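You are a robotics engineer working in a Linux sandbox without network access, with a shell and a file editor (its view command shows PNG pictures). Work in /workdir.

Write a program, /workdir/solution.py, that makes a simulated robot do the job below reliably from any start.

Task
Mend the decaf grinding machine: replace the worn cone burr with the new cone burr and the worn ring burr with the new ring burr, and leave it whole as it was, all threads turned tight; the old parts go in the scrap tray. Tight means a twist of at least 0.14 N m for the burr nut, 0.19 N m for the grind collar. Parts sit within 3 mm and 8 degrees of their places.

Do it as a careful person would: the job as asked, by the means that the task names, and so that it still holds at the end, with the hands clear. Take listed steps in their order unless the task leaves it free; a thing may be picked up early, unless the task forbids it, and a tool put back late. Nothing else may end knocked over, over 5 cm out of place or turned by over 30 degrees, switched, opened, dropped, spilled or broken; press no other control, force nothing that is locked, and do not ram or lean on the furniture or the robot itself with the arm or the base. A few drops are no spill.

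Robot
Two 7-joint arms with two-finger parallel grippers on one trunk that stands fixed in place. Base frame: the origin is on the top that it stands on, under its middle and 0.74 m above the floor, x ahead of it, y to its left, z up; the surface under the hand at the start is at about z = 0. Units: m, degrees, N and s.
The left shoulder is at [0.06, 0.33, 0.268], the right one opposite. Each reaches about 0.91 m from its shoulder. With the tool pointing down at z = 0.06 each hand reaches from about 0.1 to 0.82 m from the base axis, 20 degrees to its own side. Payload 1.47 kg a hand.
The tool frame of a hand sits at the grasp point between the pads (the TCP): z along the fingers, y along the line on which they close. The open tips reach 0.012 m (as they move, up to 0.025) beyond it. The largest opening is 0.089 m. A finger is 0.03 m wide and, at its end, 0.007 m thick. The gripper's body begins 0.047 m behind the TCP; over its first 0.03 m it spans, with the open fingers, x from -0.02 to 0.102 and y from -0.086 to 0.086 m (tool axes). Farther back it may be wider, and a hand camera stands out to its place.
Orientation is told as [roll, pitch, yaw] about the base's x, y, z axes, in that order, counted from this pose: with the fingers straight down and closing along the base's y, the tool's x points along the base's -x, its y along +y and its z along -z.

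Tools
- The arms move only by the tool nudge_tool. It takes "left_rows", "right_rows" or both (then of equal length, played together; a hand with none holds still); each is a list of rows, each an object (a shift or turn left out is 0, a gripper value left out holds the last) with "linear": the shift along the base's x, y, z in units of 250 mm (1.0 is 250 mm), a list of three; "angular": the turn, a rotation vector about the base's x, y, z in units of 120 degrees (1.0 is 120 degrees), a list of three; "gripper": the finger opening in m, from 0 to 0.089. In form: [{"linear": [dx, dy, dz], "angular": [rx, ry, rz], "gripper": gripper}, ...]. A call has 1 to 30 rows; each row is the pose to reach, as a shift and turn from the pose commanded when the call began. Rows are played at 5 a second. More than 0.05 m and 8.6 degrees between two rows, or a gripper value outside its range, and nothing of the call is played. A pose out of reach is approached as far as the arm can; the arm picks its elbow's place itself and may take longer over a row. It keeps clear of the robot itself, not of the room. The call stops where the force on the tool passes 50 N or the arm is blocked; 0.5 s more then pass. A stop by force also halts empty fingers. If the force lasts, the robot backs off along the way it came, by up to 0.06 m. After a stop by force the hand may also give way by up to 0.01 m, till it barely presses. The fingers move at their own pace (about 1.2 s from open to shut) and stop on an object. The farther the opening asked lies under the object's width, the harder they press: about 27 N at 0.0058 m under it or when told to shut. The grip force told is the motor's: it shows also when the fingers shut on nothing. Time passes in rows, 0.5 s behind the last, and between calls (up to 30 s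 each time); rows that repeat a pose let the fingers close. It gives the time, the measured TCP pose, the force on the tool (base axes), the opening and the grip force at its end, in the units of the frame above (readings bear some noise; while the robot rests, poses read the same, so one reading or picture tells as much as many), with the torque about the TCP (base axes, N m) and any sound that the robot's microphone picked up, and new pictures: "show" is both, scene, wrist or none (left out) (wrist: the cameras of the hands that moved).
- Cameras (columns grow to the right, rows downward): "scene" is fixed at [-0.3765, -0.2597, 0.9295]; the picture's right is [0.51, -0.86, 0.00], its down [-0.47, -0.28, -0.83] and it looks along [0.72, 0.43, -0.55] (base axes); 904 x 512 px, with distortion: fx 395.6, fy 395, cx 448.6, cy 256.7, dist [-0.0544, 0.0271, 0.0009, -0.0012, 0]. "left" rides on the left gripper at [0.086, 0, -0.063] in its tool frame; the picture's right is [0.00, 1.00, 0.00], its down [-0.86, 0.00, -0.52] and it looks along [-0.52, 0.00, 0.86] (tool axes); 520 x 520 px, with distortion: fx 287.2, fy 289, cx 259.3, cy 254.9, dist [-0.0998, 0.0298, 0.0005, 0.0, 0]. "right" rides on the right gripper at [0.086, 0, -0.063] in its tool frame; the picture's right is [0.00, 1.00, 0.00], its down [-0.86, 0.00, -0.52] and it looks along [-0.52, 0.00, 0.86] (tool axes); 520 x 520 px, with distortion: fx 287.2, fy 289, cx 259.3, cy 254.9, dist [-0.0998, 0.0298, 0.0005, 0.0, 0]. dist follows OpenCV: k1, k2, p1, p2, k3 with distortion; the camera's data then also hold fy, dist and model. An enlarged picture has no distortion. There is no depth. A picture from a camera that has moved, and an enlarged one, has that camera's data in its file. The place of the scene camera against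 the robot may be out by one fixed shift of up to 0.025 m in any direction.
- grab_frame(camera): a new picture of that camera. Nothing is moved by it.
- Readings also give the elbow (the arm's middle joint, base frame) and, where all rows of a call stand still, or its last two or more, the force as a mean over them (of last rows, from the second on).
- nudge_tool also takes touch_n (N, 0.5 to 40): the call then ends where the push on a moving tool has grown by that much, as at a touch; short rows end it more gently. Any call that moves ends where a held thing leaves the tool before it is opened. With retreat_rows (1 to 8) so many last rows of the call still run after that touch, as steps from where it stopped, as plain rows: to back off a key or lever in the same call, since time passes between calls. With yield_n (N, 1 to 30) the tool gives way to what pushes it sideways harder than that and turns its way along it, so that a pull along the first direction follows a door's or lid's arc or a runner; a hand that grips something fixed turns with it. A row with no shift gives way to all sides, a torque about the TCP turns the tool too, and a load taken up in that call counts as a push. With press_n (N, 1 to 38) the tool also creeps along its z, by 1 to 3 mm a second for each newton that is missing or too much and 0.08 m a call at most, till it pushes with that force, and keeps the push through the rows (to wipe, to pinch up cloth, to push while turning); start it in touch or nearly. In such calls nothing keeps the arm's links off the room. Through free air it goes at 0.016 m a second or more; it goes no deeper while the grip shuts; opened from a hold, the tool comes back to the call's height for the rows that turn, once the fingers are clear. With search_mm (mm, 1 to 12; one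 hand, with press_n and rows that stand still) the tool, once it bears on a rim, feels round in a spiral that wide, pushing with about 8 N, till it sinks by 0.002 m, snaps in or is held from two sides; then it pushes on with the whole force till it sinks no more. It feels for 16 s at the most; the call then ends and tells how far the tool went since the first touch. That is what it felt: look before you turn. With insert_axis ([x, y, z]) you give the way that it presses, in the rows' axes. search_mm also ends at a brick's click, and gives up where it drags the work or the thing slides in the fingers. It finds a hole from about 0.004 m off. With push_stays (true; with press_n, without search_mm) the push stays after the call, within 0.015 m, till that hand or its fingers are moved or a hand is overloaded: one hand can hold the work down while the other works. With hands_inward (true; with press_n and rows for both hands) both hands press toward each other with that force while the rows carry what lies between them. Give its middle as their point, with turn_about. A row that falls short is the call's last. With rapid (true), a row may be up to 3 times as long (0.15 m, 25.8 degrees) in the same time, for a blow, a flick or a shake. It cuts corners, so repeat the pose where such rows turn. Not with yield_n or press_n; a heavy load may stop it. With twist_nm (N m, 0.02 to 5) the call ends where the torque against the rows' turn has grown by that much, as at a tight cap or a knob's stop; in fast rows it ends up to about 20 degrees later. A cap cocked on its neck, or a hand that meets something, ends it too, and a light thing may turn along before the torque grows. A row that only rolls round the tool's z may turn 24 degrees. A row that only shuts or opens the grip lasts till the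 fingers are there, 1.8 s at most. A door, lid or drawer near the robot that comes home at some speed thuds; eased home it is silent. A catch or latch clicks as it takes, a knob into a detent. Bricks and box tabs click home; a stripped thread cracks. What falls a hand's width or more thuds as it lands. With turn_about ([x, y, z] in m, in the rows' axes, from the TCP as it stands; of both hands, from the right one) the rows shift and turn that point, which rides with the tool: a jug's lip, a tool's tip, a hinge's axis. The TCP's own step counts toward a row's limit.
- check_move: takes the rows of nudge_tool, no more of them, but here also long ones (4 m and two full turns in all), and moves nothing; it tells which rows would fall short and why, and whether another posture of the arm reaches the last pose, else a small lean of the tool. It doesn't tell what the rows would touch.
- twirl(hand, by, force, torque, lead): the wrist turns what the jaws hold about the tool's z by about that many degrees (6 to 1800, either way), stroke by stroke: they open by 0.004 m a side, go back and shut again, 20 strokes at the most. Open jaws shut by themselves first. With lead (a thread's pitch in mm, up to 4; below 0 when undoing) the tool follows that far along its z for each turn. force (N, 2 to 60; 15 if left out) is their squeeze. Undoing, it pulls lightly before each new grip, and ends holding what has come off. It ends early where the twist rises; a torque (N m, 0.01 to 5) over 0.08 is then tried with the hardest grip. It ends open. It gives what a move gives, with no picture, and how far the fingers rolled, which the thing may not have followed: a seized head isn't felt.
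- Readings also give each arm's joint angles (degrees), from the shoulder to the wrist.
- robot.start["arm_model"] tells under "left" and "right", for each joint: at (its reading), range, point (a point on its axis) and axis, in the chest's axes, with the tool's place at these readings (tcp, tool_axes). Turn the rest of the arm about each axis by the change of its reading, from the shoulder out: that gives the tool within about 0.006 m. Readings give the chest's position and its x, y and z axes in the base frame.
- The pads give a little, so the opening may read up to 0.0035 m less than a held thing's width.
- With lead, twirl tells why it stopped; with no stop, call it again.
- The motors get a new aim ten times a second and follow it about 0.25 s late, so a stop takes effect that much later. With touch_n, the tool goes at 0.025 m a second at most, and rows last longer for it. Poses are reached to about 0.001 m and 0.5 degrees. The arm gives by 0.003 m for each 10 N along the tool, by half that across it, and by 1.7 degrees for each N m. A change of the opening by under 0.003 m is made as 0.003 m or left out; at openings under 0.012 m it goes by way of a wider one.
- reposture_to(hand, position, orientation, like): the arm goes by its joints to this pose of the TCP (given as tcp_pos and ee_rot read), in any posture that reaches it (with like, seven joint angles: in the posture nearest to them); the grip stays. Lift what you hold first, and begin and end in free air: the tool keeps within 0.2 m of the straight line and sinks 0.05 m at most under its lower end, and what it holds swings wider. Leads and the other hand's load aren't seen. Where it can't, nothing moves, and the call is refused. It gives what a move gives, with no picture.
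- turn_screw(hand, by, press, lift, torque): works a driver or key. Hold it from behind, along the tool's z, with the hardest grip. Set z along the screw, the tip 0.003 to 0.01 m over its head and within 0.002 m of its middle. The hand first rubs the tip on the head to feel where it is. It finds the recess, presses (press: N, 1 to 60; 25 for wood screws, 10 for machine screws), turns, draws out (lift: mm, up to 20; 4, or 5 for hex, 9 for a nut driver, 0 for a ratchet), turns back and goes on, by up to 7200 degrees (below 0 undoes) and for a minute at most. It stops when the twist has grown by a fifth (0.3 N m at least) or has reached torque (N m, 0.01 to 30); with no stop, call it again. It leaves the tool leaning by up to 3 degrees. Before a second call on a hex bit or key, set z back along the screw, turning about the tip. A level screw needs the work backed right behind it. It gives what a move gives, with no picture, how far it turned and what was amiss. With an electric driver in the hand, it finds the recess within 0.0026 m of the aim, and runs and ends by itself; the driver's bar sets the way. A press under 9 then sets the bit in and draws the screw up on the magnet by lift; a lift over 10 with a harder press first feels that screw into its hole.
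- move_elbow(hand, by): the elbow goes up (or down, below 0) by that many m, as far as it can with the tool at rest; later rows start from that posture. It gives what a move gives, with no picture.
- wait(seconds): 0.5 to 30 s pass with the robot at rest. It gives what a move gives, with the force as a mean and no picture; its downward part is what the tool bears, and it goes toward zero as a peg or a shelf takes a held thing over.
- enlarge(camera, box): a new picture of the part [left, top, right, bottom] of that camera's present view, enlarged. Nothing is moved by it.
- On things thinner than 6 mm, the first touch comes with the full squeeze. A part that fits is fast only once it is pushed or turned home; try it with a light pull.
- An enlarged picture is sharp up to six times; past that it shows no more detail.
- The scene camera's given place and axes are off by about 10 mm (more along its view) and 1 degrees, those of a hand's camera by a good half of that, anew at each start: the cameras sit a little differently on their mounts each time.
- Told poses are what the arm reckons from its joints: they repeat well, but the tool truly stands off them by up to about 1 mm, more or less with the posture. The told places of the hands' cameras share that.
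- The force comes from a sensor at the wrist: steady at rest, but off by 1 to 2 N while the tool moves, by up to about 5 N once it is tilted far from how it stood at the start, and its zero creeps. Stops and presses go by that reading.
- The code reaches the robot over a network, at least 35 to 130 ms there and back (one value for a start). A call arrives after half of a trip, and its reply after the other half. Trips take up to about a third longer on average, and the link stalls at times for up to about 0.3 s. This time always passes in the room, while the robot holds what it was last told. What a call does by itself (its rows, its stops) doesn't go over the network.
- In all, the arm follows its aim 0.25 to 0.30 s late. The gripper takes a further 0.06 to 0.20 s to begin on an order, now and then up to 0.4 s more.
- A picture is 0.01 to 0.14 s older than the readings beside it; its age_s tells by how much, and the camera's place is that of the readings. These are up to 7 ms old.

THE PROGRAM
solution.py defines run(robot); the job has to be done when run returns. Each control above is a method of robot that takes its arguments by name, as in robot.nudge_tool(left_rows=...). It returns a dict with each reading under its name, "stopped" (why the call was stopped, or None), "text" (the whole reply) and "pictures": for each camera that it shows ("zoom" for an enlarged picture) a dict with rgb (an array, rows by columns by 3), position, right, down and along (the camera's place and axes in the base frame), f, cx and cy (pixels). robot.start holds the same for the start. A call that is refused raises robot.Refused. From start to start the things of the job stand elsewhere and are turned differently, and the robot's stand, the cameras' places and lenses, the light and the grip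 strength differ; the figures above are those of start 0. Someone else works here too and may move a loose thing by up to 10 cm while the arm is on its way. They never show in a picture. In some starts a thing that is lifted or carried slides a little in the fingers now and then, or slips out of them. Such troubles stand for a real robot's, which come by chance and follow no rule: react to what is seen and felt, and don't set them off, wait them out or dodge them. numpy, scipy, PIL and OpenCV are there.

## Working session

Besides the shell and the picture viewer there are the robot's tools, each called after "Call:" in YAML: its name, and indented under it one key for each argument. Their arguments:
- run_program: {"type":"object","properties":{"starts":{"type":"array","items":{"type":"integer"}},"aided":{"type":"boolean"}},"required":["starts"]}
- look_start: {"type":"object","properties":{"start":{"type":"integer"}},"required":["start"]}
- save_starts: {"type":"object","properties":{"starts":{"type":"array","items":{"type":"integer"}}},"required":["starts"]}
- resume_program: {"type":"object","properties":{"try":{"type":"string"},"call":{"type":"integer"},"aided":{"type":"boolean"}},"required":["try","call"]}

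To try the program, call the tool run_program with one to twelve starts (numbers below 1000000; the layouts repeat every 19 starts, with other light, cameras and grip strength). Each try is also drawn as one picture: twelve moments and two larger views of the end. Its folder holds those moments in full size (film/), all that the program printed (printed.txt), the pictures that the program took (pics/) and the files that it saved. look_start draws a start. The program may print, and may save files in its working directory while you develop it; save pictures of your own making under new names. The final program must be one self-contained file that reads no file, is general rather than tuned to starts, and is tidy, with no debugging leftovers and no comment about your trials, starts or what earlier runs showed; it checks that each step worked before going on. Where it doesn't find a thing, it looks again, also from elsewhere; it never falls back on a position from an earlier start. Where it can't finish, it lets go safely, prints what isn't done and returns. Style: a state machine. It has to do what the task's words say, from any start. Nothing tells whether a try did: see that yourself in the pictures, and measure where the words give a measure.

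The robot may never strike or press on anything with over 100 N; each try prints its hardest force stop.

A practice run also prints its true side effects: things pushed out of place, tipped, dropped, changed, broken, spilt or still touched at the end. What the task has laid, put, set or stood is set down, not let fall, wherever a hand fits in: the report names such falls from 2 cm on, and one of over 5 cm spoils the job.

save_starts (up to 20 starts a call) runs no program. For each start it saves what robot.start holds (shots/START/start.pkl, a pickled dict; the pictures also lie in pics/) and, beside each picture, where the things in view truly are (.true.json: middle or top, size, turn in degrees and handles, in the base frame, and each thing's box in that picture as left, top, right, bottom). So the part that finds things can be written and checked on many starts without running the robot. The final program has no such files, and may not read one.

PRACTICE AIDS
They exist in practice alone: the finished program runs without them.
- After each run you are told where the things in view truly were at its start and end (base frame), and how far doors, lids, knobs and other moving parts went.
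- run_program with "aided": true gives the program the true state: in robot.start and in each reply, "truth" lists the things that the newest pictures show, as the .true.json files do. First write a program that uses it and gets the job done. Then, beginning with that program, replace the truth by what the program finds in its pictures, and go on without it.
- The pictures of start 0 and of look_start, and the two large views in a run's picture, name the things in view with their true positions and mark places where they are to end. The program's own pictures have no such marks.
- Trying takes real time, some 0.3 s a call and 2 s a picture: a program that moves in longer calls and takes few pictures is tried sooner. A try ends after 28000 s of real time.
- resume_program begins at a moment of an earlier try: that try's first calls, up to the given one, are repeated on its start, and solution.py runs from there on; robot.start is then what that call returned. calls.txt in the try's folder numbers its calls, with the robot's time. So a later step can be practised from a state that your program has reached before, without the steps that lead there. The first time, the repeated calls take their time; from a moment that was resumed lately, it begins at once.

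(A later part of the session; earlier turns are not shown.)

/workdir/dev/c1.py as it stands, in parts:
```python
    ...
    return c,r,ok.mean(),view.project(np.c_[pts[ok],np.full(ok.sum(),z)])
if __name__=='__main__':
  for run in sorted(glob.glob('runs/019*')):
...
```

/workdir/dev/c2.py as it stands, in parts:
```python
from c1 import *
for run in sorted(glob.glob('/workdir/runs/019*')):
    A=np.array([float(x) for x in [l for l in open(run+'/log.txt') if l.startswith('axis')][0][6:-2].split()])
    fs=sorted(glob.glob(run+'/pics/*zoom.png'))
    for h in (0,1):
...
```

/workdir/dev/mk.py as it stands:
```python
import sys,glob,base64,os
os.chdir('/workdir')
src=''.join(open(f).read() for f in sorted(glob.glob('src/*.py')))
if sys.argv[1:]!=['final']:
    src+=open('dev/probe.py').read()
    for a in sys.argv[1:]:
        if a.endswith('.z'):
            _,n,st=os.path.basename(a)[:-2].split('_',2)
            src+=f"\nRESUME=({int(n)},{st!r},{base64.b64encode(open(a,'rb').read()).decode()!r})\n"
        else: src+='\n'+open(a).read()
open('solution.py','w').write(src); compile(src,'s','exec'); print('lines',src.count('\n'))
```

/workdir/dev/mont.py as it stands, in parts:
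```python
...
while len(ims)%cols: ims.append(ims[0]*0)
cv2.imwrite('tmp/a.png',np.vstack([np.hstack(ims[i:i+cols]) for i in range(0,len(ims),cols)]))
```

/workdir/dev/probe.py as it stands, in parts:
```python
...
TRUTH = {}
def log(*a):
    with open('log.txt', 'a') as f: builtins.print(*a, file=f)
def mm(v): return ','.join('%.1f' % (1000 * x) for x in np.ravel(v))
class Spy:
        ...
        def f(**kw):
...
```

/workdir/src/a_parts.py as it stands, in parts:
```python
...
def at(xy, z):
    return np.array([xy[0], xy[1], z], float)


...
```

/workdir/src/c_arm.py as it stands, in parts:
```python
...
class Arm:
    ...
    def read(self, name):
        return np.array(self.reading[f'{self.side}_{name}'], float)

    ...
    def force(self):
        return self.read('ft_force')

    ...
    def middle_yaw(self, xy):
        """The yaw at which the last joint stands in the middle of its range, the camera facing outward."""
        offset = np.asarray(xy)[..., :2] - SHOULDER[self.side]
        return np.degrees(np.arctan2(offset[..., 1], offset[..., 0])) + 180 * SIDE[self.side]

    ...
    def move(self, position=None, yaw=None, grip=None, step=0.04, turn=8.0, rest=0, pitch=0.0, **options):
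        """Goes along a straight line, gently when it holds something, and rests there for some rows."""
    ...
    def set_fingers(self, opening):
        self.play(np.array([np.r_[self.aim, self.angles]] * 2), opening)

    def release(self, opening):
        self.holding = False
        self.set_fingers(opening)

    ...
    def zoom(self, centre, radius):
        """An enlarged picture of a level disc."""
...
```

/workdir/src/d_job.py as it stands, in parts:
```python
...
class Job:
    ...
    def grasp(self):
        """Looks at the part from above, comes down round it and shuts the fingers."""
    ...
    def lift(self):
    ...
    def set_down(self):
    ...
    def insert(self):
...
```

```bash
cd /workdir; sed -n '/== grasp hopper/,$p' runs/022_start3/log.txt | grep -v 'enlarge\|find_rim' | grep '==\|\*\|{\|heard' | sed 's/ r=[-0-9.,]* / /; s/fingers rolled/rolled/; s/stopped: .*//' | cut -c1-170
```

```text
== grasp hopper (after call 47, 67s)
   * sight_machine None axis=234.7,157.0 
  #52 77s mv r {'touch_n': 4} p=234.9,156.8,206.0 F=0.3,-0.3,0.5 Tz=0.0 g=84.0 
   * sight_held hopper None true x,y=-0.7,-0.6 hold=39.1 tilt=0
== lift hopper (after call 54, 80s)
  #55 82s mv r {'touch_n': 5} p=234.9,156.1,211.9 F=0.1,-0.4,-0.5 Tz=-0.01 g=59.2 
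  #56 85s mv r {'touch_n': 5} p=234.9,156.5,242.1 F=0.0,-0.4,-0.5 Tz=-0.01 g=59.2 
   * sight_held hopper None true x,y=-0.4,-0.8 hold=39.0 tilt=0
== set_down hopper (after call 58, 86s)
   * choose_parking 192.0,-88.0 yaw -225.0
   * sight_held hopper None true x,y=-0.4,-0.5 hold=39.0 tilt=0
  #62 94s mv r {'touch_n': 3.0} p=192.8,-88.9,43.0 F=0.1,-0.5,0.0 Tz=-0.01 g=59.2 
  #63 96s mv r {'touch_n': 2} p=192.3,-88.3,39.1 F=-0.1,0.4,0.5 Tz=0.01 g=59.2 stopped in row 7 (right hand): TOUCH
== grasp grind collar (after call 65, 100s)
   * sight_machine None axis=234.7,157.0 [true 234.0,157.0,161.0 tilt 0]
  #70 106s mv r {'touch_n': 4} p=234.1,156.7,172.0 F=0.1,-0.1,0.3 Tz=0.0 g=86.4 
   * sight_held grind collar None true x,y=0.0,-1.2 hold=29.1 tilt=0
== unscrew grind collar (after call 72, 109s)
  #73 169s twirl r {'by': -720, 'force': 30, 'lead': -2.0} p=235.0,156.0,175.3 F=0.3,0.1,0.4 Tz=-0.02 g=77.5  rolled: -720.0 strokes: 6
  #74 232s twirl r {'by': -720, 'force': 30, 'lead': -2.0} p=234.6,155.6,178.1 F=0.3,-0.4,0.8 Tz=0.0 g=77.5  rolled: -550.0 strokes: 5
  #75 282s twirl r {'by': -720, 'force': 30, 'lead': -2.0} p=235.1,153.2,194.1 F=0.8,-0.5,-0.9 Tz=-0.01 g=58.0 it has come off its thread and is still held rolled: -407.0
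== lift grind collar (after call 75, 282s)
  #76 285s mv r {'touch_n': 5} p=234.9,153.4,200.0 F=0.3,-0.8,-1.1 Tz=-0.01 g=58.0 
  #77 287s mv r {'touch_n': 5} p=235.2,153.2,230.2 F=0.2,-0.6,-1.0 Tz=-0.01 g=58.0 
   * sight_held grind collar None true x,y=-0.7,0.9 hold=38.5 tilt=0
== set_down grind collar (after call 79, 288s)
   * choose_parking 296.0,-152.0 yaw -180.0
   * sight_held grind collar None true x,y=-0.5,-0.4 hold=39.0 tilt=0
  #84 301s mv r {'touch_n': 3.0} p=296.1,-152.2,39.1 F=0.2,-0.7,-0.8 Tz=0.0 g=58.0 stopped in row 10 (right hand): TOUCH
== grasp worn ring burr (after call 86, 304s)
   * sight_machine None axis=234.7,157.0 [true 235.0,156.0,151.0 tilt 0]
  #91 311s mv r {'touch_n': 4} p=234.5,157.5,174.8 F=0.2,-0.7,0.9 Tz=-0.01 g=71.6 
   * sight_held worn ring burr None true x,y=-0.9,-0.1 hold=34.5 tilt=0
== lift worn ring burr (after call 93, 313s)
  #94 315s mv r {'touch_n': 5} p=235.2,156.2,179.0 F=1.8,-2.9,-1.2 Tz=0.01 g=47.5 
  #95 318s mv r {'touch_n': 5} p=234.0,157.5,210.4 F=0.3,-0.7,-0.6 Tz=0.0 g=47.5 
   * sight_held worn ring burr None true x,y=-1.2,-1.0 hold=34.4 tilt=0
== set_down worn ring burr (after call 97, 319s)
   * sight_held worn ring burr None true x,y=-0.3,0.4 hold=34.7 tilt=0
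  #101 330s mv r {'touch_n': 3.0} p=305.7,-308.6,45.3 F=0.5,-0.8,-0.3 Tz=0.01 g=47.5 
  #102 332s mv r {'touch_n': 2} p=306.1,-308.9,41.1 F=0.8,-0.2,1.0 Tz=0.01 g=47.5 stopped in row 6 (right hand): TOUCH
== grasp burr nut (after call 104, 335s)
   * sight_machine None axis=234.7,157.0 [true 235.0,155.0,172.0 tilt 0]
  #109 342s mv r {'touch_n': 4} p=234.6,156.8,191.1 F=0.4,-0.7,1.1 Tz=0.01 g=43.9 
   * sight_held burr nut None true x,y=-2.1,-0.5 hold=27.0 tilt=0
== unscrew burr nut (after call 111, 343s)
  #112 407s twirl r {'by': -720, 'force': 30, 'lead': -1.25} p=235.6,154.5,193.3 F=0.2,-0.6,1.2 Tz=0.0 g=31.9  rolled: -720.0 strokes: 6
  #113 472s twirl r {'by': -720, 'force': 30, 'lead': -1.25} p=235.6,155.0,196.2 F=0.4,-0.4,0.8 Tz=0.0 g=31.9  rolled: -720.0 strokes: 6
  #114 533s twirl r {'by': -720, 'force': 30, 'lead': -1.25} p=235.8,154.9,203.4 F=0.3,0.0,0.3 Tz=-0.01 g=20.4 it has come off its thread and is still held rolled: -720.0
== lift burr nut (after call 114, 533s)
  #115 535s mv r {'touch_n': 5} p=235.8,154.4,209.1 F=0.9,-0.2,0.3 Tz=-0.01 g=20.4 
  #116 538s mv r {'touch_n': 5} p=235.9,154.5,238.9 F=0.7,-0.3,0.4 Tz=-0.01 g=20.4 
   * sight_held burr nut None true x,y=0.6,-0.6 hold=26.5 tilt=1
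== set_down burr nut (after call 118, 538s)
   * choose_parking 288.0,-24.0 yaw -180.0
   * sight_held burr nut None true x,y=-0.5,-0.7 hold=27.3 tilt=1
  #122 547s mv r {'touch_n': 3.0} p=288.0,-24.6,30.4 F=0.3,-0.5,0.4 Tz=0.0 g=20.4 
  #123 550s mv r {'touch_n': 2} p=287.8,-24.3,27.0 F=0.2,-0.5,1.3 Tz=0.0 g=20.4 stopped in row 7 (right hand): TOUCH
== grasp worn cone burr (after call 125, 553s)
   * sight_machine None axis=234.7,157.0 [true 235.0,155.0,152.0 tilt 0]
  #130 558s mv r {'touch_n': 4} p=235.2,157.6,181.9 F=0.5,-0.7,1.0 Tz=-0.01 g=43.7 
   * sight_held worn cone burr None true x,y=-1.3,-0.8 hold=41.7 tilt=0
== lift worn cone burr (after call 132, 560s)
  #133 562s mv r {'touch_n': 5} p=236.2,155.6,185.7 F=1.8,-3.0,-0.8 Tz=-0.01 g=19.2 
  #134 565s mv r {'touch_n': 5} p=235.7,156.8,217.6 F=0.3,-0.3,0.0 Tz=-0.01 g=19.2 
   * sight_held worn cone burr None true x,y=-1.7,-1.1 hold=41.3 tilt=0
== set_down worn cone burr (after call 136, 566s)
   * sight_held worn cone burr None true x,y=-0.6,0.5 hold=41.5 tilt=0
  #140 577s mv r {'touch_n': 3.0} p=301.3,-371.9,51.8 F=0.3,-0.8,0.1 Tz=0.0 g=19.2 
  #141 580s mv r {'touch_n': 2} p=301.6,-371.9,47.7 F=0.5,-0.8,1.4 Tz=-0.01 g=19.2 stopped in row 7 (right hand): TOUCH
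== grasp new cone burr (after call 144, 586s)
   * sight_part 299.5,409.4 [true 301.0,408.0,18.0 tilt 0]
  #149 593s mv l {'touch_n': 4} p=299.7,409.3,46.9 F=-0.4,0.1,0.3 Tz=0.0 g=43.7 
   * sight_held new cone burr None true x,y=1.3,0.4 hold=41.1 tilt=0
== lift new cone burr (after call 151, 595s)
  #152 597s mv l {'touch_n': 5} p=299.2,409.1,52.9 F=-0.5,-0.2,-0.4 Tz=-0.01 g=19.6 
  #153 600s mv l {'touch_n': 5} p=299.7,409.2,84.1 F=-0.4,-0.1,-0.5 Tz=0.0 g=19.6 
   * sight_held new cone burr None true x,y=1.3,-0.5 hold=41.3 tilt=0
== insert new cone burr (after call 155, 602s)
   * sight_machine None axis=234.7,157.0 [true 256.0,228.0,235.0 tilt 0]
   * sight_held new cone burr None true x,y=2.0,0.2 hold=41.6 tilt=0
  #161 615s mv l {'touch_n': 3.0} p=234.6,157.2,189.7 F=-0.4,-0.3,-0.5 Tz=0.0 g=19.6 
  #162 618s mv l {'touch_n': 3.0} p=234.8,157.0,181.1 F=-0.6,-0.4,0.7 Tz=0.0 g=19.6 stopped in row 11 (left hand): TOUCH
== confirm new cone burr (after call 163, 620s)
  #166 625s mv l {'touch_n': 3} p=234.9,156.4,189.1 F=-0.3,0.1,0.8 Tz=-0.01 g=12.7 stopped in row 12 (left hand): TOUCH
== grasp burr nut (after call 168, 630s)
   * sight_part 287.7,-22.6 [true 287.0,-23.0,8.0 tilt 0]
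  #173 640s mv r {'touch_n': 4} p=287.3,-22.8,27.6 F=0.1,-0.5,0.7 Tz=-0.01 g=43.9 
   * sight_held burr nut None true x,y=-0.4,-0.9 hold=27.5 tilt=0
== lift burr nut (after call 175, 641s)
  #176 644s mv r {'touch_n': 5} p=287.0,-23.0,33.5 F=-0.1,-0.2,0.1 Tz=0.01 g=19.6 
  #177 646s mv r {'touch_n': 5} p=286.8,-22.7,63.3 F=0.0,-0.5,0.6 Tz=-0.02 g=19.6 
   * sight_held burr nut None true x,y=-0.4,-1.1 hold=27.6 tilt=0
== insert burr nut (after call 179, 649s)
   * sight_machine None axis=234.7,157.0 [true 307.0,170.0,246.0 tilt 0]
   * sight_held burr nut None true x,y=2.1,0.8 hold=26.9 tilt=0
  #186 662s mv r {'touch_n': 3.0} p=234.8,157.0,200.8 F=-0.3,-0.5,1.7 Tz=0.0 g=19.6 stopped in row 10 (right hand): TOUCH
  #189 667s mv r {'touch_n': 3.0} p=235.6,157.8,200.7 F=-0.2,-0.7,1.3 Tz=0.0 g=19.6 stopped in row 10 (right hand): TOUCH
  #192 672s mv r {'touch_n': 3.0} p=235.8,157.6,201.0 F=0.0,-1.0,1.4 Tz=0.0 g=19.6 stopped in row 10 (right hand): TOUCH
  #195 678s mv r {'touch_n': 3.0} p=234.0,157.9,200.9 F=0.3,-0.4,1.3 Tz=0.0 g=19.6 stopped in row 9 (right hand): TOUCH
  #198 682s mv r {'touch_n': 3.0} p=233.3,157.0,200.8 F=0.3,-0.6,1.5 Tz=0.0 g=19.6 stopped in row 10 (right hand): TOUCH
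  #201 687s mv r {'touch_n': 3.0} p=234.1,156.3,200.8 F=0.3,-0.6,1.3 Tz=0.0 g=19.6 stopped in row 10 (right hand): TOUCH
  #204 692s mv r {'touch_n': 3.0} p=235.1,156.5,198.7 F=-0.5,0.8,0.3 Tz=-0.02 g=19.6 stopped in row 11 (right hand): TOUCH
== screw burr nut (after call 204, 692s)
  #205 696s mv r {'press_n': 4} p=235.3,156.6,198.4 F=-2.1,0.7,4.4 Tz=0.02 g=19.6 
  #206 698s mv r {'press_n': 4} p=235.2,156.5,198.4 F=-0.4,2.8,3.3 Tz=0.0 g=19.6 
  #207 762s twirl r {'by': 720, 'force': 30, 'lead': 1.25, 'torque': 0.21000000000000002} p=235.0,156.9,197.4 F=0.0,-0.7,0.8 Tz=0.0 g=30.0  rolled: 720.0 strokes: 6
  #208 816s twirl r {'by': 720, 'force': 30, 'lead': 1.25, 'torque': 0.21000000000000002} p=235.3,157.0,196.0 F=0.0,-0.1,0.8 Tz=0.0 g=30.7  rolled: 720.0 strokes: 6
  #209 864s twirl r {'by': 720, 'force': 30, 'lead': 1.25, 'torque': 0.21000000000000002} p=235.5,156.9,195.5 F=0.2,-0.2,0.7 Tz=0.0 g=30.0 the twist at the wrist rose to 
  #212 878s mv r {'twist_nm': 0.18000000000000002} p=235.2,156.8,190.8 F=0.0,-0.9,1.2 Tz=0.01 g=20.4 
  #213 879s wait r {'seconds': 0.5} p=235.2,156.8,190.8 F=0.4,-0.8,0.9 Tz=-0.06 g=20.4 
== confirm burr nut (after call 214, 880s)
  #217 886s mv r {'touch_n': 3} p=235.2,157.0,203.0 F=0.4,-0.3,1.6 Tz=0.0 g=0.0 stopped in row 13 (right hand): TOUCH
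== grasp new ring burr (after call 219, 892s)
   * sight_part 299.7,341.4 [true 301.0,340.0,17.0 tilt 0]
  #225 900s mv l {'touch_n': 4} p=299.3,341.9,40.2 F=-1.1,0.1,0.0 Tz=0.0 g=72.0 
   * sight_held new ring burr None true x,y=-1.0,-0.2 hold=34.3 tilt=0
== lift new ring burr (after call 227, 901s)
  #228 904s mv l {'touch_n': 5} p=298.8,341.8,46.4 F=-0.9,-0.3,-1.4 Tz=0.0 g=46.8 
  #229 906s mv l {'touch_n': 5} p=299.4,341.7,76.5 F=-1.2,0.4,-1.3 Tz=-0.01 g=46.8 
   * sight_held new ring burr None true x,y=-1.1,0.3 hold=34.0 tilt=0
== insert new ring burr (after call 231, 909s)
   * sight_machine None axis=234.7,157.0 [true 211.0,83.0,241.0 tilt 0]
   * sight_held new ring burr None true x,y=-1.5,-0.3 hold=34.4 tilt=0
  #237 919s mv l {'touch_n': 3.0} p=234.6,157.8,182.8 F=-1.1,0.2,-1.2 Tz=0.0 g=46.8 stopped in row 9 (left hand): TOUCH
  #240 923s mv l {'touch_n': 3.0} p=235.4,156.7,183.8 F=-1.4,0.2,-0.3 Tz=0.0 g=46.8 stopped in row 8 (left hand): TOUCH
  #243 928s mv l {'touch_n': 3.0} p=235.6,158.1,183.0 F=-1.6,0.4,0.0 Tz=0.01 g=46.8 stopped in row 9 (left hand): TOUCH
  #246 934s mv l {'touch_n': 3.0} p=234.4,158.4,174.4 F=-0.6,0.3,0.1 Tz=0.01 g=46.8 stopped in row 18 (left hand): TOUCH
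== confirm new ring burr (after call 247, 935s)
  #250 941s mv l {'touch_n': 3} p=235.2,156.5,186.4 F=-0.7,-0.1,0.6 Tz=-0.01 g=36.4 stopped in row 12 (left hand): TOUCH
== grasp grind collar (after call 252, 945s)
   * sight_part 295.6,-150.8 [true 295.0,-151.0,18.0 tilt 0]
  #257 952s mv r {'touch_n': 4} p=295.1,-150.4,29.0 F=0.4,-0.3,0.7 Tz=0.0 g=87.1 
   * sight_held grind collar None true x,y=0.1,-1.5 hold=29.1 tilt=0
== lift grind collar (after call 259, 954s)
  #260 957s mv r {'touch_n': 5} p=295.0,-150.4,34.4 F=0.3,-0.7,-0.9 Tz=-0.01 g=62.4 
  #261 960s mv r {'touch_n': 5} p=294.7,-150.5,64.4 F=0.4,-0.4,-1.1 Tz=-0.01 g=62.4 
   * sight_held grind collar None true x,y=0.1,-1.0 hold=28.8 tilt=0
== insert grind collar (after call 263, 962s)
   * sight_machine None axis=234.7,157.0 [true 308.0,169.0,253.0 tilt 0]
   * sight_held grind collar None true x,y=0.0,0.0 hold=29.4 tilt=0
  #270 976s mv r {'touch_n': 3.0} p=234.7,156.7,178.2 F=0.2,-0.6,0.8 Tz=-0.03 g=62.4 stopped in row 13 (right hand): TOUCH
== screw grind collar (after call 270, 976s)
  #271 980s mv r {'press_n': 4} p=235.0,156.7,177.3 F=0.8,-3.6,1.7 Tz=0.04 g=62.4 
  #272 982s mv r {'press_n': 4} p=234.9,156.7,176.9 F=0.8,-3.3,1.8 Tz=0.04 g=62.4 
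  #273 1032s twirl r {'by': 720, 'force': 30, 'lead': 2.0, 'torque': 0.26} p=234.9,156.2,173.4 F=0.0,-0.6,0.5 Tz=0.0 g=78.0  rolled: 720.0 strokes: 5
  #274 1056s twirl r {'by': 720, 'force': 30, 'lead': 2.0, 'torque': 0.26} p=235.0,157.0,172.9 F=0.2,-0.7,0.8 Tz=0.0 g=77.2 the twist at the wrist rose to the torque aske
  #277 1060s mv r {'twist_nm': 0.23} p=235.0,157.1,172.5 F=-0.3,-0.3,0.7 Tz=-0.1 g=62.4 stopped in row 4 (right hand): the torque grew by the amount asked
  #278 1061s wait r {'seconds': 0.5} p=235.0,157.1,172.5 F=-0.1,-0.2,0.7 Tz=-0.13 g=62.4 
== confirm grind collar (after call 279, 1062s)
  #282 1068s mv r {'touch_n': 3} p=234.4,157.0,202.6 F=0.0,-0.5,1.3 Tz=-0.01 g=44.4 stopped in row 11 (right hand): TOUCH
== grasp hopper (after call 283, 1069s)
   * sight_part 192.0,-86.7 [true 192.0,-87.0,30.0 tilt 0]
  #288 1078s mv r {'touch_n': 4} p=192.2,-86.9,39.0 F=-0.1,-0.6,0.6 Tz=0.0 g=84.0 
   * sight_held hopper None true x,y=0.1,-0.3 hold=39.1 tilt=0
== lift hopper (after call 290, 1080s)
  #291 1082s mv r {'touch_n': 5} p=191.9,-87.2,45.4 F=0.0,-0.5,0.2 Tz=-0.01 g=60.0 
  #292 1085s mv r {'touch_n': 5} p=192.2,-86.7,75.3 F=0.1,-0.6,-0.1 Tz=-0.01 g=60.0 
   * sight_held hopper None true x,y=-1.2,0.2 hold=39.7 tilt=0
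== insert hopper (after call 294, 1087s)
   * sight_machine None axis=234.7,157.0 
   * sight_held hopper None true x,y=-0.3,-0.3 hold=39.6 tilt=0
  #300 1098s mv r {'touch_n': 3.0} p=234.8,157.1,206.3 F=0.4,-0.2,1.5 Tz=0.0 g=60.0 stopped in row 20 (right hand): TOUCH
== confirm hopper (after call 301, 1100s)
  #304 1106s mv r {'touch_n': 3} p=235.0,157.2,270.2 F=-0.2,-0.7,1.3 Tz=-0.01 g=0.0 stopped in row 12 (right hand): TOUCH
== finish hopper (after call 305, 1107s)
```

```bash
cd /workdir; cat > dev/pick.py <<'E'
# pick.py run tag size cols : zooms that precede log lines with the tag
import sys,glob,cv2,numpy as np,re
def zooms(run):
    fs=sorted(glob.glob(run+'/pics/*zoom.png')); out=[]; k=-1; st=''
    for l in open(run+'/log.txt'):
        if l.startswith('=='): st=l[3:].split('(')[0].strip()
        if re.match(r'  #\d+ enlarge',l): k+=1
        m=re.match(r'   \* (sight_\w+)',l)
        if m and 0<=k<len(fs): out.append((m.group(1),st,fs[k],l.strip()))
    return out
def sheet(items,size,cols,name='tmp/a.png'):
    ims=[]
    for im,t in items:
        im=cv2.resize(cv2.imread(im) if isinstance(im,str) else im,(size,size),interpolation=cv2.INTER_AREA); cv2.putText(im,t,(3,12),0,0.42,(0,255,255),1); ims.append(im)
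    while len(ims)%cols: ims.append(ims[0]*0)
    cv2.imwrite('/workdir/'+name,np.vstack([np.hstack(ims[i:i+cols]) for i in range(0,len(ims),cols)]))
if __name__=='__main__':
    items=[]
    for run in sorted(glob.glob(f'/workdir/runs/{sys.argv[1]}*')):
        items+=[(f,f.split('/')[-1][:3]+' '+st) for tag,st,f,l in zooms(run) if re.search(sys.argv[2],tag+' '+st)]
    sheet(items,int(sys.argv[3]),int(sys.argv[4]))
E
python3 dev/pick.py 022_start3 'sight_machine|sight_part' 320 5
```

```text
(no output)
```

View /workdir/tmp/a.png

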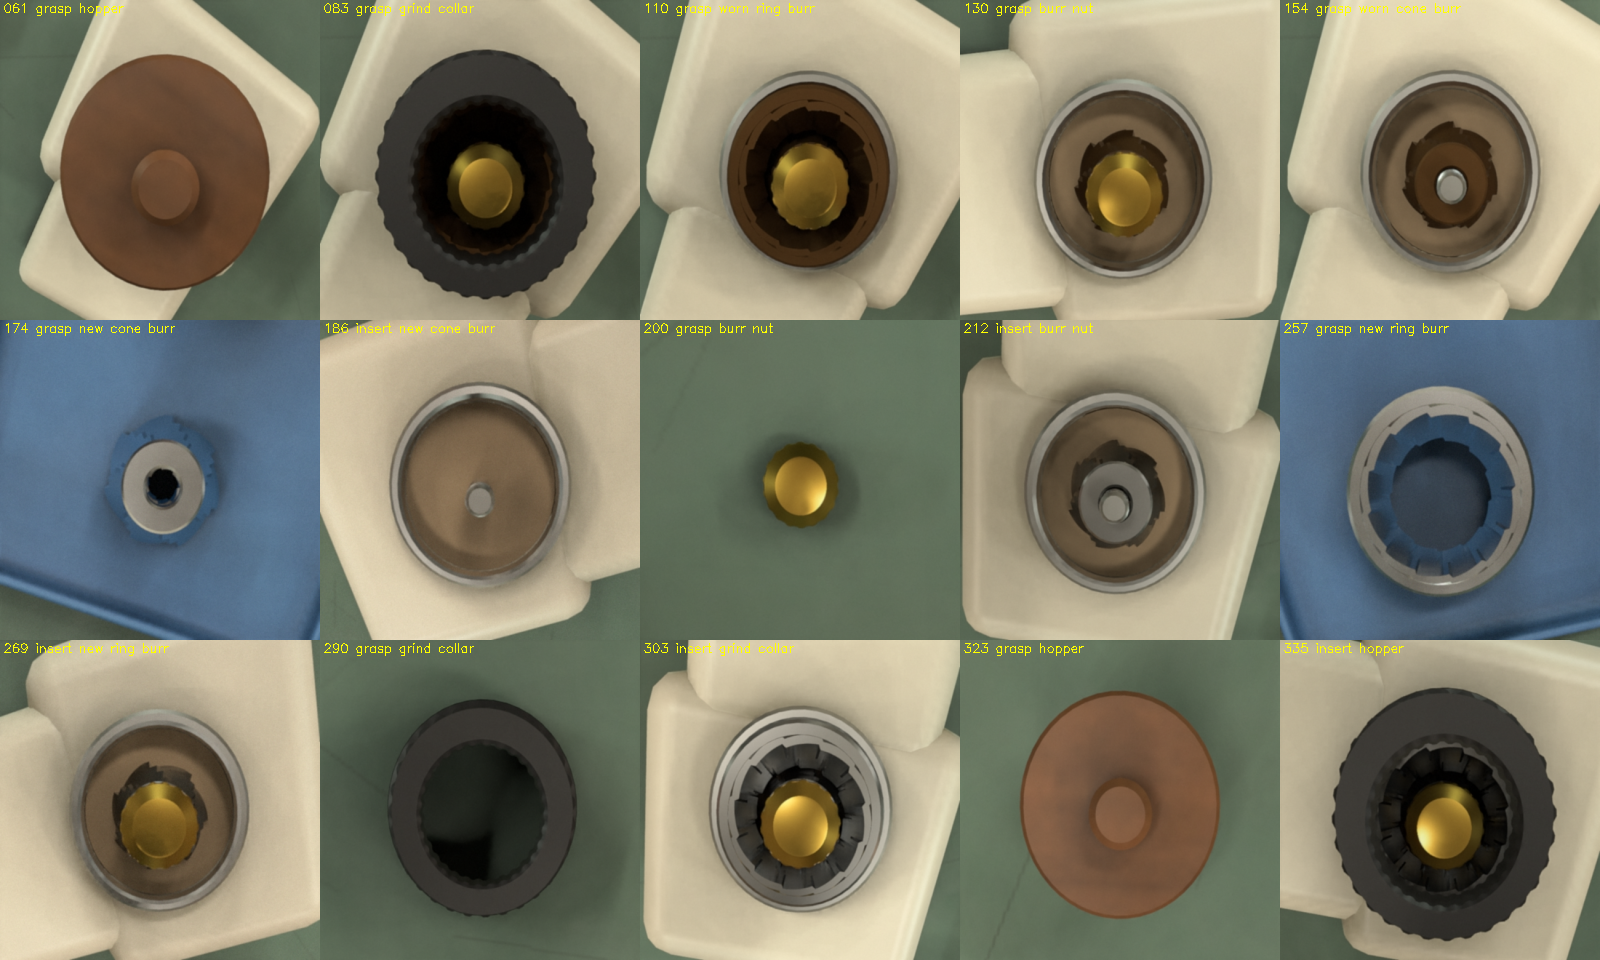

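```bash
cd /workdir; python3 - <<'E'
import sys; sys.path.insert(0,'dev')
from pick import *
z=[x for x in zooms('runs/022_start3') if x[0]=='sight_held']
sel=[x for x in z if x[1].split()[0] in ('grasp','insert') or x[1]=='lift grind collar']
sel=sel[:6]+sel[6:16]+[x for x in zooms('runs/022_start13') if x[0]=='sight_held']
sheet([(f,f.split('/')[-1][:3]+' '+st) for _,st,f,l in sel],266,6)
E
```

```text
(no output)
```

View /workdir/tmp/a.png

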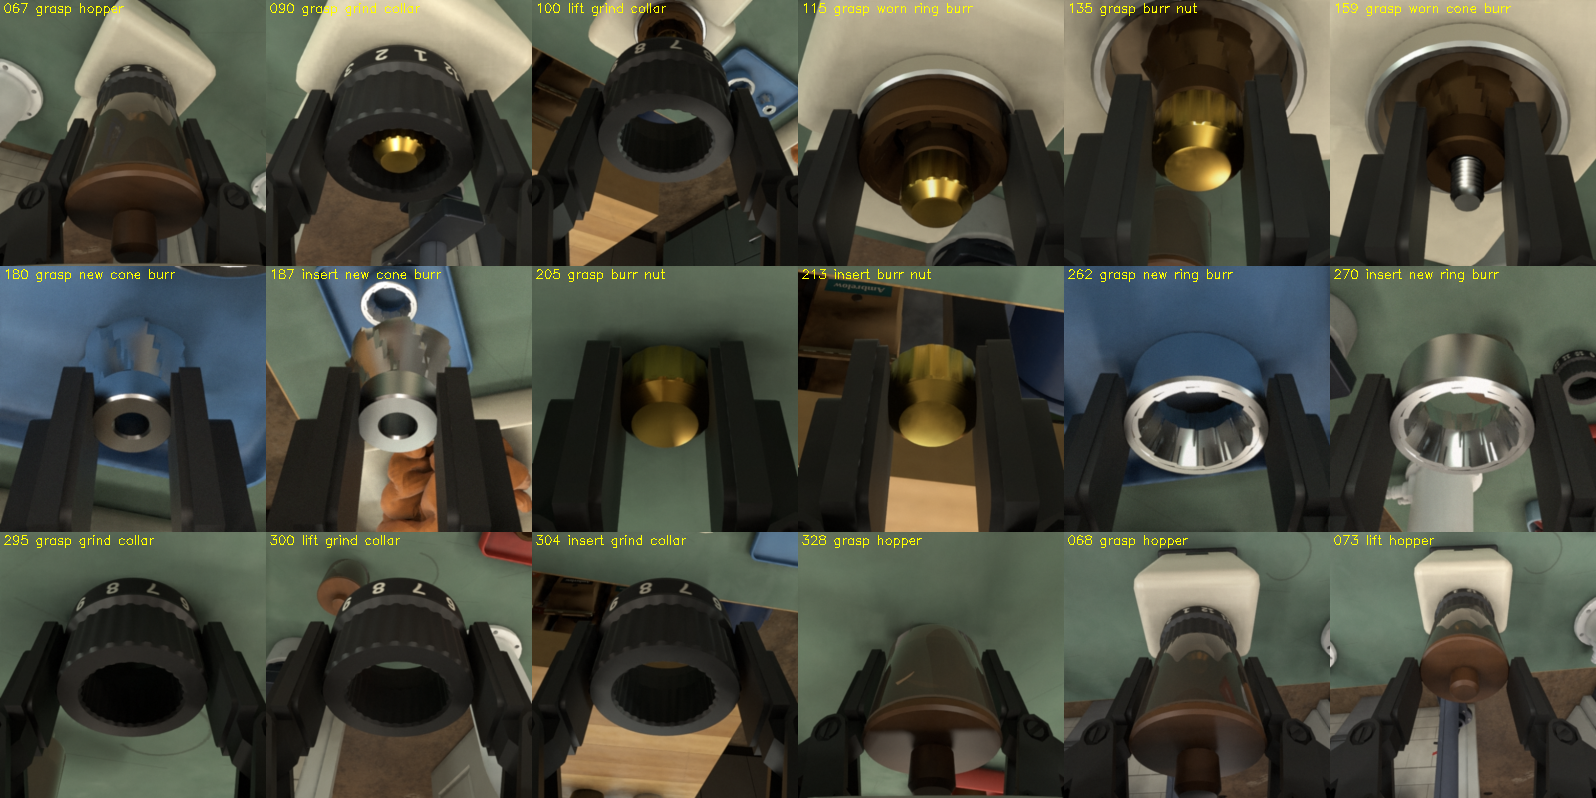

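```bash
cd /workdir; ls -la --time-style=full-iso runs/022_start3/ runs/021_start3/ | awk '{print $7,$9}' | grep -v snap | head -20; ls runs/022_start3 | grep snap | tr '\n' ' '; cat > dev/x1.py <<'E'
def EXPERIMENT(j):
    arm=j.arm; R=j.robot
    def tr(*names):
        R.grab_frame(camera='right'); log('    T',*[f"{n[:12]} {mm(TRUTH[n]['centre'])} y{TRUTH[n]['yaw']};" for n in ('decaf grinder',)+names])
    def curve(tag,step,n,limit):
        out=[]
        for i in range(n):
            r=R._r.nudge_tool(right_rows=[{'angular':[0,0,step/120]}]*3); R.n+=1; arm.angles[2]+=step; arm.reading=r
            out.append('%.2f'%r['right_wrist_torque'][2]+(' HEARD '+r['text'].split('heard')[1][:20] if 'heard' in r['text'] else ''))
            if abs(r['right_wrist_torque'][2])>limit: break
        log('    curve',tag,' '.join(out),'yaw',arm.read('ee_rot')[2],arm.yaw)
    def stroke(angle,pitch,**kw):
        return arm.move(arm.aim+[0,0,pitch*angle/360000],arm.yaw+angle,turn=22,**kw)
    def go():
        tr('grind collar')
        curve('collar cw',-1,8,0.35); tr('grind collar')
        curve('collar ccw',1.5,22,0.9); tr('grind collar')
        curve('collar cw',-2,25,0.45); tr('grind collar')
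        mid=arm.middle_yaw(j.axis); p=j.part
        for k in range(6):
            arm.set_fingers(0.073); arm.move(yaw=mid-150,turn=22); arm.set_fingers(0)
            try: stroke(300,2)
            except R.Refused as e: log('refused',str(e)[:200]); stroke(300,2,rapid=True)
            tr('grind collar')
            z=arm.aim[2]; f=arm.force[2]; arm.move(arm.aim+[0,0,0.0015],rest=1)
            if arm.force[2]>-3.2 and k>1: break
            arm.move(at(arm.aim,z))
        j.lift(); j.set_down(); j.part=j.parts['burr nut']; j.grasp(); tr('burr nut')
        curve('nut cw',-1,8,0.3); tr('burr nut')
        curve('nut ccw',1.5,22,0.9); tr('burr nut')
        curve('nut cw',-2,30,0.4); tr('burr nut')
        curve('nut cw more',-4,20,1.0); tr('burr nut')
        arm.release(0.04)
    return go
E
python3 dev/mk.py runs/022_start3/snap_072_unscrew.z dev/x1.py
```

```text
 
 
06:54:34.676866315 .
06:55:18.984868183 ..
00:00:00.000000000 calls.txt
06:54:34.664866314 film
00:00:00.000000000 film.png
06:54:28.695801487 log.txt
06:54:28.647281862 pics
06:54:28.695801487 printed.txt
06:54:07.186563322 solution.py
 
 
 
07:30:35.020957434 .
06:55:18.984868183 ..
00:00:00.000000000 calls.txt
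07:30:34.992957433 film
00:00:00.000000000 film.png
07:29:45.754770374 log.txt
snap_047_grasp.z snap_058_set_down.z snap_065_grasp.z snap_072_unscrew.z snap_079_set_down.z snap_086_grasp.z snap_097_set_down.z snap_104_grasp.z snap_111_unscrew.z snap_118_set_down.z snap_125_grasp.z snap_136_set_down.z snap_144_grasp.z snap_155_insert.z snap_168_grasp.z snap_179_insert.z snap_204_screw.z snap_219_grasp.z snap_231_insert.z snap_252_grasp.z snap_263_insert.z snap_270_screw.z snap_283_grasp.z snap_294_insert.z lines 890
```

Call:
resume_program:
  try: "022_start3"
  call: 72
  aided: true

```text
start 3: the program ran to its end; ended at 342 s after 182 calls; force stops 0; side effects: none; picture: runs/023_start3/film.png
truly, at the start (base frame, m): decaf grinder middle [0.212, 0.159, 0.087], turned -96.0 degrees; new cone burr middle [0.301, 0.408, 0.018], turned -90.0 degrees; new ring burr middle [0.301, 0.34, 0.017], turned -90.0 degrees; dose hopper middle [0.234, 0.157, 0.197], turned -96.0 degrees; hopper lid middle [0.234, 0.157, 0.233], turned -96.0 degrees; catch cup middle [0.168, 0.163, 0.042], turned -96.0 degrees; grind collar middle [0.234, 0.157, 0.161], turned -96.0 degrees; burr scrap tray top [0.304, -0.335, 0.006], turned -95.0 degrees; burr change leaflet middle [0.564, -0.177, 0.293], turned -95.0 degrees; orange t-shirt middle [0.313, 0.604, 0.036], its own corners (two of the hem, then the upper outer ends) [[0.258, 0.522, 0.006], [0.249, 0.688, 0.013], [0.286, 0.655, 0.015], [0.309, 0.573, 0.005]], the middle of its top edge [0.322, 0.664, 0.009], 19% lying open; laundry basket middle [0.306, 0.598, 0.023], turned -90.0 degrees; spares tray middle [0.301, 0.37, 0.008], turned -90.0 degrees
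truly, at the end (base frame, m): decaf grinder middle [0.212, 0.159, 0.087], turned -96.0 degrees; new cone burr middle [0.301, 0.408, 0.018], turned -90.0 degrees; new ring burr middle [0.301, 0.34, 0.017], turned -90.0 degrees; dose hopper middle [0.192, -0.087, 0.03], turned -166.0 degrees; hopper lid middle [0.192, -0.088, 0.066], turned -166.0 degrees; catch cup middle [0.168, 0.163, 0.042], turned -96.0 degrees; burr nut middle [0.234, 0.157, 0.172], turned -104.0 degrees; grind collar middle [0.297, -0.151, 0.018], turned 164.0 degrees; worn cone burr middle [0.234, 0.157, 0.152], turned -97.0 degrees; worn ring burr middle [0.234, 0.157, 0.151], turned -96.0 degrees; burr scrap tray top [0.304, -0.335, 0.006], turned -95.0 degrees; spares tray middle [0.301, 0.37, 0.008], turned -90.0 degrees; orange t-shirt middle [0.313, 0.604, 0.036], its own corners (two of the hem, then the upper outer ends) [[0.258, 0.522, 0.006], [0.249, 0.688, 0.013], [0.286, 0.655, 0.015], [0.309, 0.573, 0.005]], the middle of its top edge [0.322, 0.664, 0.009], 19% lying open; laundry basket middle [0.306, 0.598, 0.023], turned -90.0 degrees
```

```bash
cd /workdir; grep -v 'grab_frame\|enlarge' runs/023*/log.txt | cut -c1-200 | head -90
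```

```text
    T decaf grinde 212.0,159.0,87.0 y-96.0; grind collar 234.0,157.0,161.0 y-96.0;
    curve collar cw 0.54 yaw -154.9 -155.736234223108
    T decaf grinde 212.0,159.0,87.0 y-96.0; grind collar 234.0,157.0,161.0 y-96.0;
    curve collar ccw -0.17 -0.19 -0.34 -0.35 -0.34 -0.35 -0.35 -0.33 -0.32 -0.29 -0.27 -0.24 -0.22 -0.21 -0.18 -0.15 -0.16 -0.12 -0.10 -0.08 -0.06 -0.05 yaw -123.2 -122.736234223108
    T decaf grinde 212.0,159.0,87.0 y-96.0; grind collar 234.0,157.0,161.0 y-67.0;
    curve collar cw 0.05 0.07 0.10 0.10 0.16 0.17 0.19 0.22 0.25 0.29 0.32 0.34 0.34 0.33 0.34 0.66 yaw -153.6 -154.736234223108
    T decaf grinde 212.0,159.0,87.0 y-96.0; grind collar 234.0,157.0,161.0 y-96.0;
  #116 159s mv r  p=235.2,156.2,172.0 r=0.3,-0.2,-153.6 F=0.2,-0.3,0.5 Tz=-0.01 g=72.7 
  #117 160s mv r  p=234.7,157.1,172.2 r=-0.1,-0.2,99.7 F=0.1,-0.2,0.3 Tz=-0.01 g=72.7 
  #118 162s mv r  p=234.7,157.3,172.0 r=-0.1,-0.1,100.1 F=0.2,-0.4,0.8 Tz=-0.02 g=62.4 
  #119 164s mv r  p=234.7,154.6,172.9 r=0.0,-0.2,-88.1 F=-1.1,-6.6,2.6 Tz=-0.06 g=62.4 
  #120 166s mv r  p=235.6,156.8,173.6 r=0.0,-0.2,40.1 F=3.2,0.7,-1.8 Tz=-0.04 g=62.4 
    T decaf grinde 212.0,159.0,87.0 y-96.0; grind collar 234.0,157.0,163.0 y-155.0;
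  #122 167s mv r  p=235.6,156.8,173.6 r=0.0,-0.2,40.1 F=3.6,0.8,-3.6 Tz=-0.04 g=62.4 
  #123 168s mv r  p=235.6,156.8,173.6 r=0.0,-0.2,40.1 F=3.3,-0.1,-1.8 Tz=-0.04 g=62.4 
  #124 170s mv r  p=234.3,157.0,173.5 r=0.0,-0.2,40.1 F=0.3,-0.4,0.6 Tz=-0.02 g=73.2 
  #125 172s mv r  p=234.1,157.3,174.2 r=0.0,0.1,-131.5 F=0.4,-0.2,0.2 Tz=0.0 g=73.2 
  #126 174s mv r  p=234.4,156.9,173.9 r=0.0,0.0,99.8 F=0.5,-0.3,0.6 Tz=-0.01 g=73.2 
  #127 176s mv r  p=234.6,157.3,174.0 r=-0.1,0.0,99.9 F=0.3,-0.3,0.7 Tz=-0.01 g=62.4 
  #128 178s mv r  p=234.9,155.7,174.7 r=0.0,-0.5,-88.1 F=-0.7,-5.8,2.4 Tz=-0.03 g=61.9 
  #129 180s mv r  p=235.1,156.3,175.5 r=-0.1,-0.2,40.3 F=0.9,-4.0,1.1 Tz=-0.05 g=61.9 
    T decaf grinde 212.0,159.0,87.0 y-96.0; grind collar 234.0,157.0,164.0 y144.0;
  #131 181s mv r  p=235.1,156.3,175.5 r=-0.1,-0.2,40.2 F=1.9,-2.3,-3.3 Tz=0.04 g=61.9 
  #132 182s mv r  p=235.1,156.3,175.5 r=-0.1,-0.2,40.2 F=1.1,-4.4,0.4 Tz=0.02 g=61.9 
  #133 183s mv r  p=234.5,156.9,175.8 r=-0.1,-0.2,40.2 F=0.1,-0.4,0.4 Tz=-0.01 g=72.7 
  #134 185s mv r  p=234.4,156.6,175.7 r=0.0,0.0,-131.7 F=0.3,-0.4,0.8 Tz=0.0 g=72.7 
  #135 187s mv r  p=234.3,156.6,175.9 r=-0.3,-0.1,100.1 F=0.1,-0.1,0.7 Tz=0.0 g=72.7 
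  #136 189s mv r  p=234.8,156.8,176.0 r=-0.2,0.1,100.1 F=0.9,0.0,0.6 Tz=-0.04 g=62.8 
  #137 191s mv r  p=234.8,155.4,176.7 r=-0.1,-0.5,-88.3 F=-0.9,-6.5,2.5 Tz=-0.06 g=62.8 
  #138 193s mv r  p=235.1,156.6,177.1 r=-0.1,-0.2,40.4 F=2.5,-1.1,0.5 Tz=-0.05 g=62.8 
    T decaf grinde 212.0,159.0,87.0 y-96.0; grind collar 234.0,157.0,166.0 y84.0;
  #140 194s mv r  p=235.1,156.6,177.1 r=-0.1,-0.2,40.4 F=3.5,0.6,-3.2 Tz=0.02 g=62.8 
  #141 195s mv r  p=235.1,156.6,177.1 r=-0.1,-0.1,40.4 F=1.0,-3.3,1.3 Tz=0.01 g=62.8 
  #142 196s mv r  p=234.4,157.0,177.0 r=-0.1,-0.2,40.2 F=-0.1,0.0,0.8 Tz=-0.02 g=72.5 
  #143 198s mv r  p=234.7,157.3,177.0 r=0.0,0.0,-131.7 F=0.2,0.2,1.0 Tz=-0.01 g=72.5 
  #144 200s mv r  p=234.8,156.9,176.9 r=0.0,0.0,99.9 F=0.5,-0.3,0.7 Tz=-0.03 g=72.5 
  #145 202s mv r  p=234.8,156.7,177.2 r=-0.1,-0.1,99.9 F=0.3,-0.3,1.2 Tz=-0.01 g=62.4 
  #146 204s mv r  p=234.8,155.4,177.9 r=0.1,-0.5,-88.0 F=-1.2,-5.9,2.1 Tz=-0.06 g=62.4 
  #147 206s mv r  p=235.0,156.9,178.8 r=-0.1,-0.1,40.5 F=1.6,-2.4,-1.2 Tz=-0.01 g=62.4 
    T decaf grinde 212.0,159.0,87.0 y-96.0; grind collar 234.0,157.0,168.0 y24.0;
  #149 207s mv r  p=234.7,157.1,180.2 r=0.0,-0.1,40.3 F=0.3,-0.4,-0.8 Tz=-0.02 g=62.4 
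== lift grind collar (after call 149, 207s)
  #150 210s mv r {'touch_n': 5} p=234.4,157.4,186.8 r=0.0,-0.1,40.3 F=0.0,-0.3,-1.2 Tz=-0.02 g=62.4 
  #151 212s mv r {'touch_n': 5} p=234.1,156.4,216.6 r=0.0,-0.1,40.3 F=-0.1,-0.5,-1.0 Tz=-0.02 g=62.4 
  #152 214s mv r  p=234.4,156.9,250.4 r=0.0,-0.1,40.3 F=0.1,-0.5,-1.1 Tz=0.0 g=62.4 
   * sight_held grind collar None true x,y=1.0,1.0 hold=29.4 tilt=0
== set_down grind collar (after call 153, 214s)
snap failed Can't get local object 'EXPERIMENT.<locals>.go'
   * choose_parking 296.0,-152.0 yaw -180.0
  #154 219s mv r  p=282.3,-84.2,250.7 r=-0.2,0.1,-131.5 F=0.2,-0.3,-0.6 Tz=0.0 g=62.4 
  #155 221s mv r  p=295.6,-152.5,250.1 r=0.0,-0.2,179.9 F=0.3,-0.1,-0.9 Tz=-0.01 g=62.4 
  #156 224s mv r  p=295.4,-152.6,59.5 r=0.0,-0.2,-180.0 F=0.5,-0.3,-0.8 Tz=-0.01 g=62.4 
   * sight_held grind collar None true x,y=0.6,-0.6 hold=29.5 tilt=0
  #158 227s mv r {'touch_n': 3.0} p=296.1,-152.3,33.1 r=0.0,-0.2,180.0 F=0.3,-0.4,-0.4 Tz=-0.01 g=62.4 
  #159 229s mv r {'touch_n': 2} p=296.1,-152.2,29.3 r=0.0,-0.2,-180.0 F=0.6,-0.1,0.1 Tz=-0.01 g=62.4 stopped in row 7 (right hand): TOUCH
  #160 230s mv r  p=296.1,-152.2,29.2 r=0.0,-0.2,-180.0 F=0.5,-0.3,0.9 Tz=-0.01 g=77.2 
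  #161 232s mv r  p=295.3,-152.4,249.8 r=-0.1,-0.1,-180.0 F=0.3,-0.4,0.4 Tz=-0.02 g=77.2 
== grasp burr nut (after call 161, 232s)
snap failed Can't get local object 'EXPERIMENT.<locals>.go'
  #162 234s mv r  p=166.6,126.8,265.8 r=0.2,0.1,-154.8 F=0.2,-0.3,1.0 Tz=-0.02 g=77.2 
   * sight_machine None axis=234.7,157.0 [true 234.0,157.0,172.0 tilt 0]
  #164 235s mv r  p=234.7,157.3,265.2 r=0.2,0.0,-154.7 F=0.4,-0.3,1.0 Tz=-0.02 g=43.9 
  #165 236s mv r  p=234.2,157.0,210.2 r=0.2,0.1,-154.7 F=0.3,-0.3,0.8 Tz=-0.02 g=43.9 
  #166 238s mv r {'touch_n': 4} p=234.0,157.3,190.8 r=0.2,0.1,-154.7 F=0.4,-0.4,1.0 Tz=-0.01 g=43.9 
  #167 240s mv r  p=234.7,156.0,190.7 r=0.3,0.0,-154.8 F=0.9,-3.1,1.5 Tz=-0.01 g=20.4 
   * sight_held burr nut None true x,y=-0.2,-1.2 hold=26.7 tilt=0
    T decaf grinde 212.0,159.0,87.0 y-96.0; burr nut 234.0,157.0,172.0 y-96.0;
    curve nut cw -0.02 0.01 -0.01 -0.05 -0.07 -0.04 0.04 0.08 yaw -162.7 -162.736234223108
    T decaf grinde 212.0,159.0,87.0 y-96.0; burr nut 234.0,157.0,172.0 y-96.0;
    curve nut ccw -0.08 -0.07 -0.06 -0.03 -0.05 -0.02 -0.03 -0.03 -0.02 -0.02 -0.03 -0.02 -0.01 -0.02 -0.01 -0.03 0.00 -0.01 -0.03 -0.02 -0.01 -0.02 yaw -130.0 -129.736234223108
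    T decaf grinde 212.0,159.0,87.0 y-96.0; burr nut 234.0,157.0,172.0 y-63.0;
    curve nut cw 0.02 0.01 0.01 0.00 0.01 0.00 0.00 0.02 0.02 0.00 0.00 0.03 0.05 0.00 0.09 0.08 0.09 0.13 0.14 0.19 0.16 0.17 0.21 0.22 0.16 0.21 0.20 0.14 0.12 0.12 yaw 170.3 -189.736234223108
    T decaf grinde 212.0,159.0,87.0 y-96.0; burr nut 234.0,157.0,172.0 y-103.0;
    curve nut cw more 0.10 0.09 0.04 0.00 -0.04 0.00 0.21 0.25 0.19 0.09 0.04 0.08 0.10 0.07 0.03 -0.02 -0.07 0.10 0.17 0.18 yaw 90.4 -269.736234223108
    T decaf grinde 212.0,159.0,87.0 y-96.0; burr nut 234.0,157.0,172.0 y-104.0;
  #254 342s mv r  p=234.6,156.8,191.4 r=0.0,0.1,90.4 F=0.3,-0.4,1.0 Tz=0.0 g=39.6 
```

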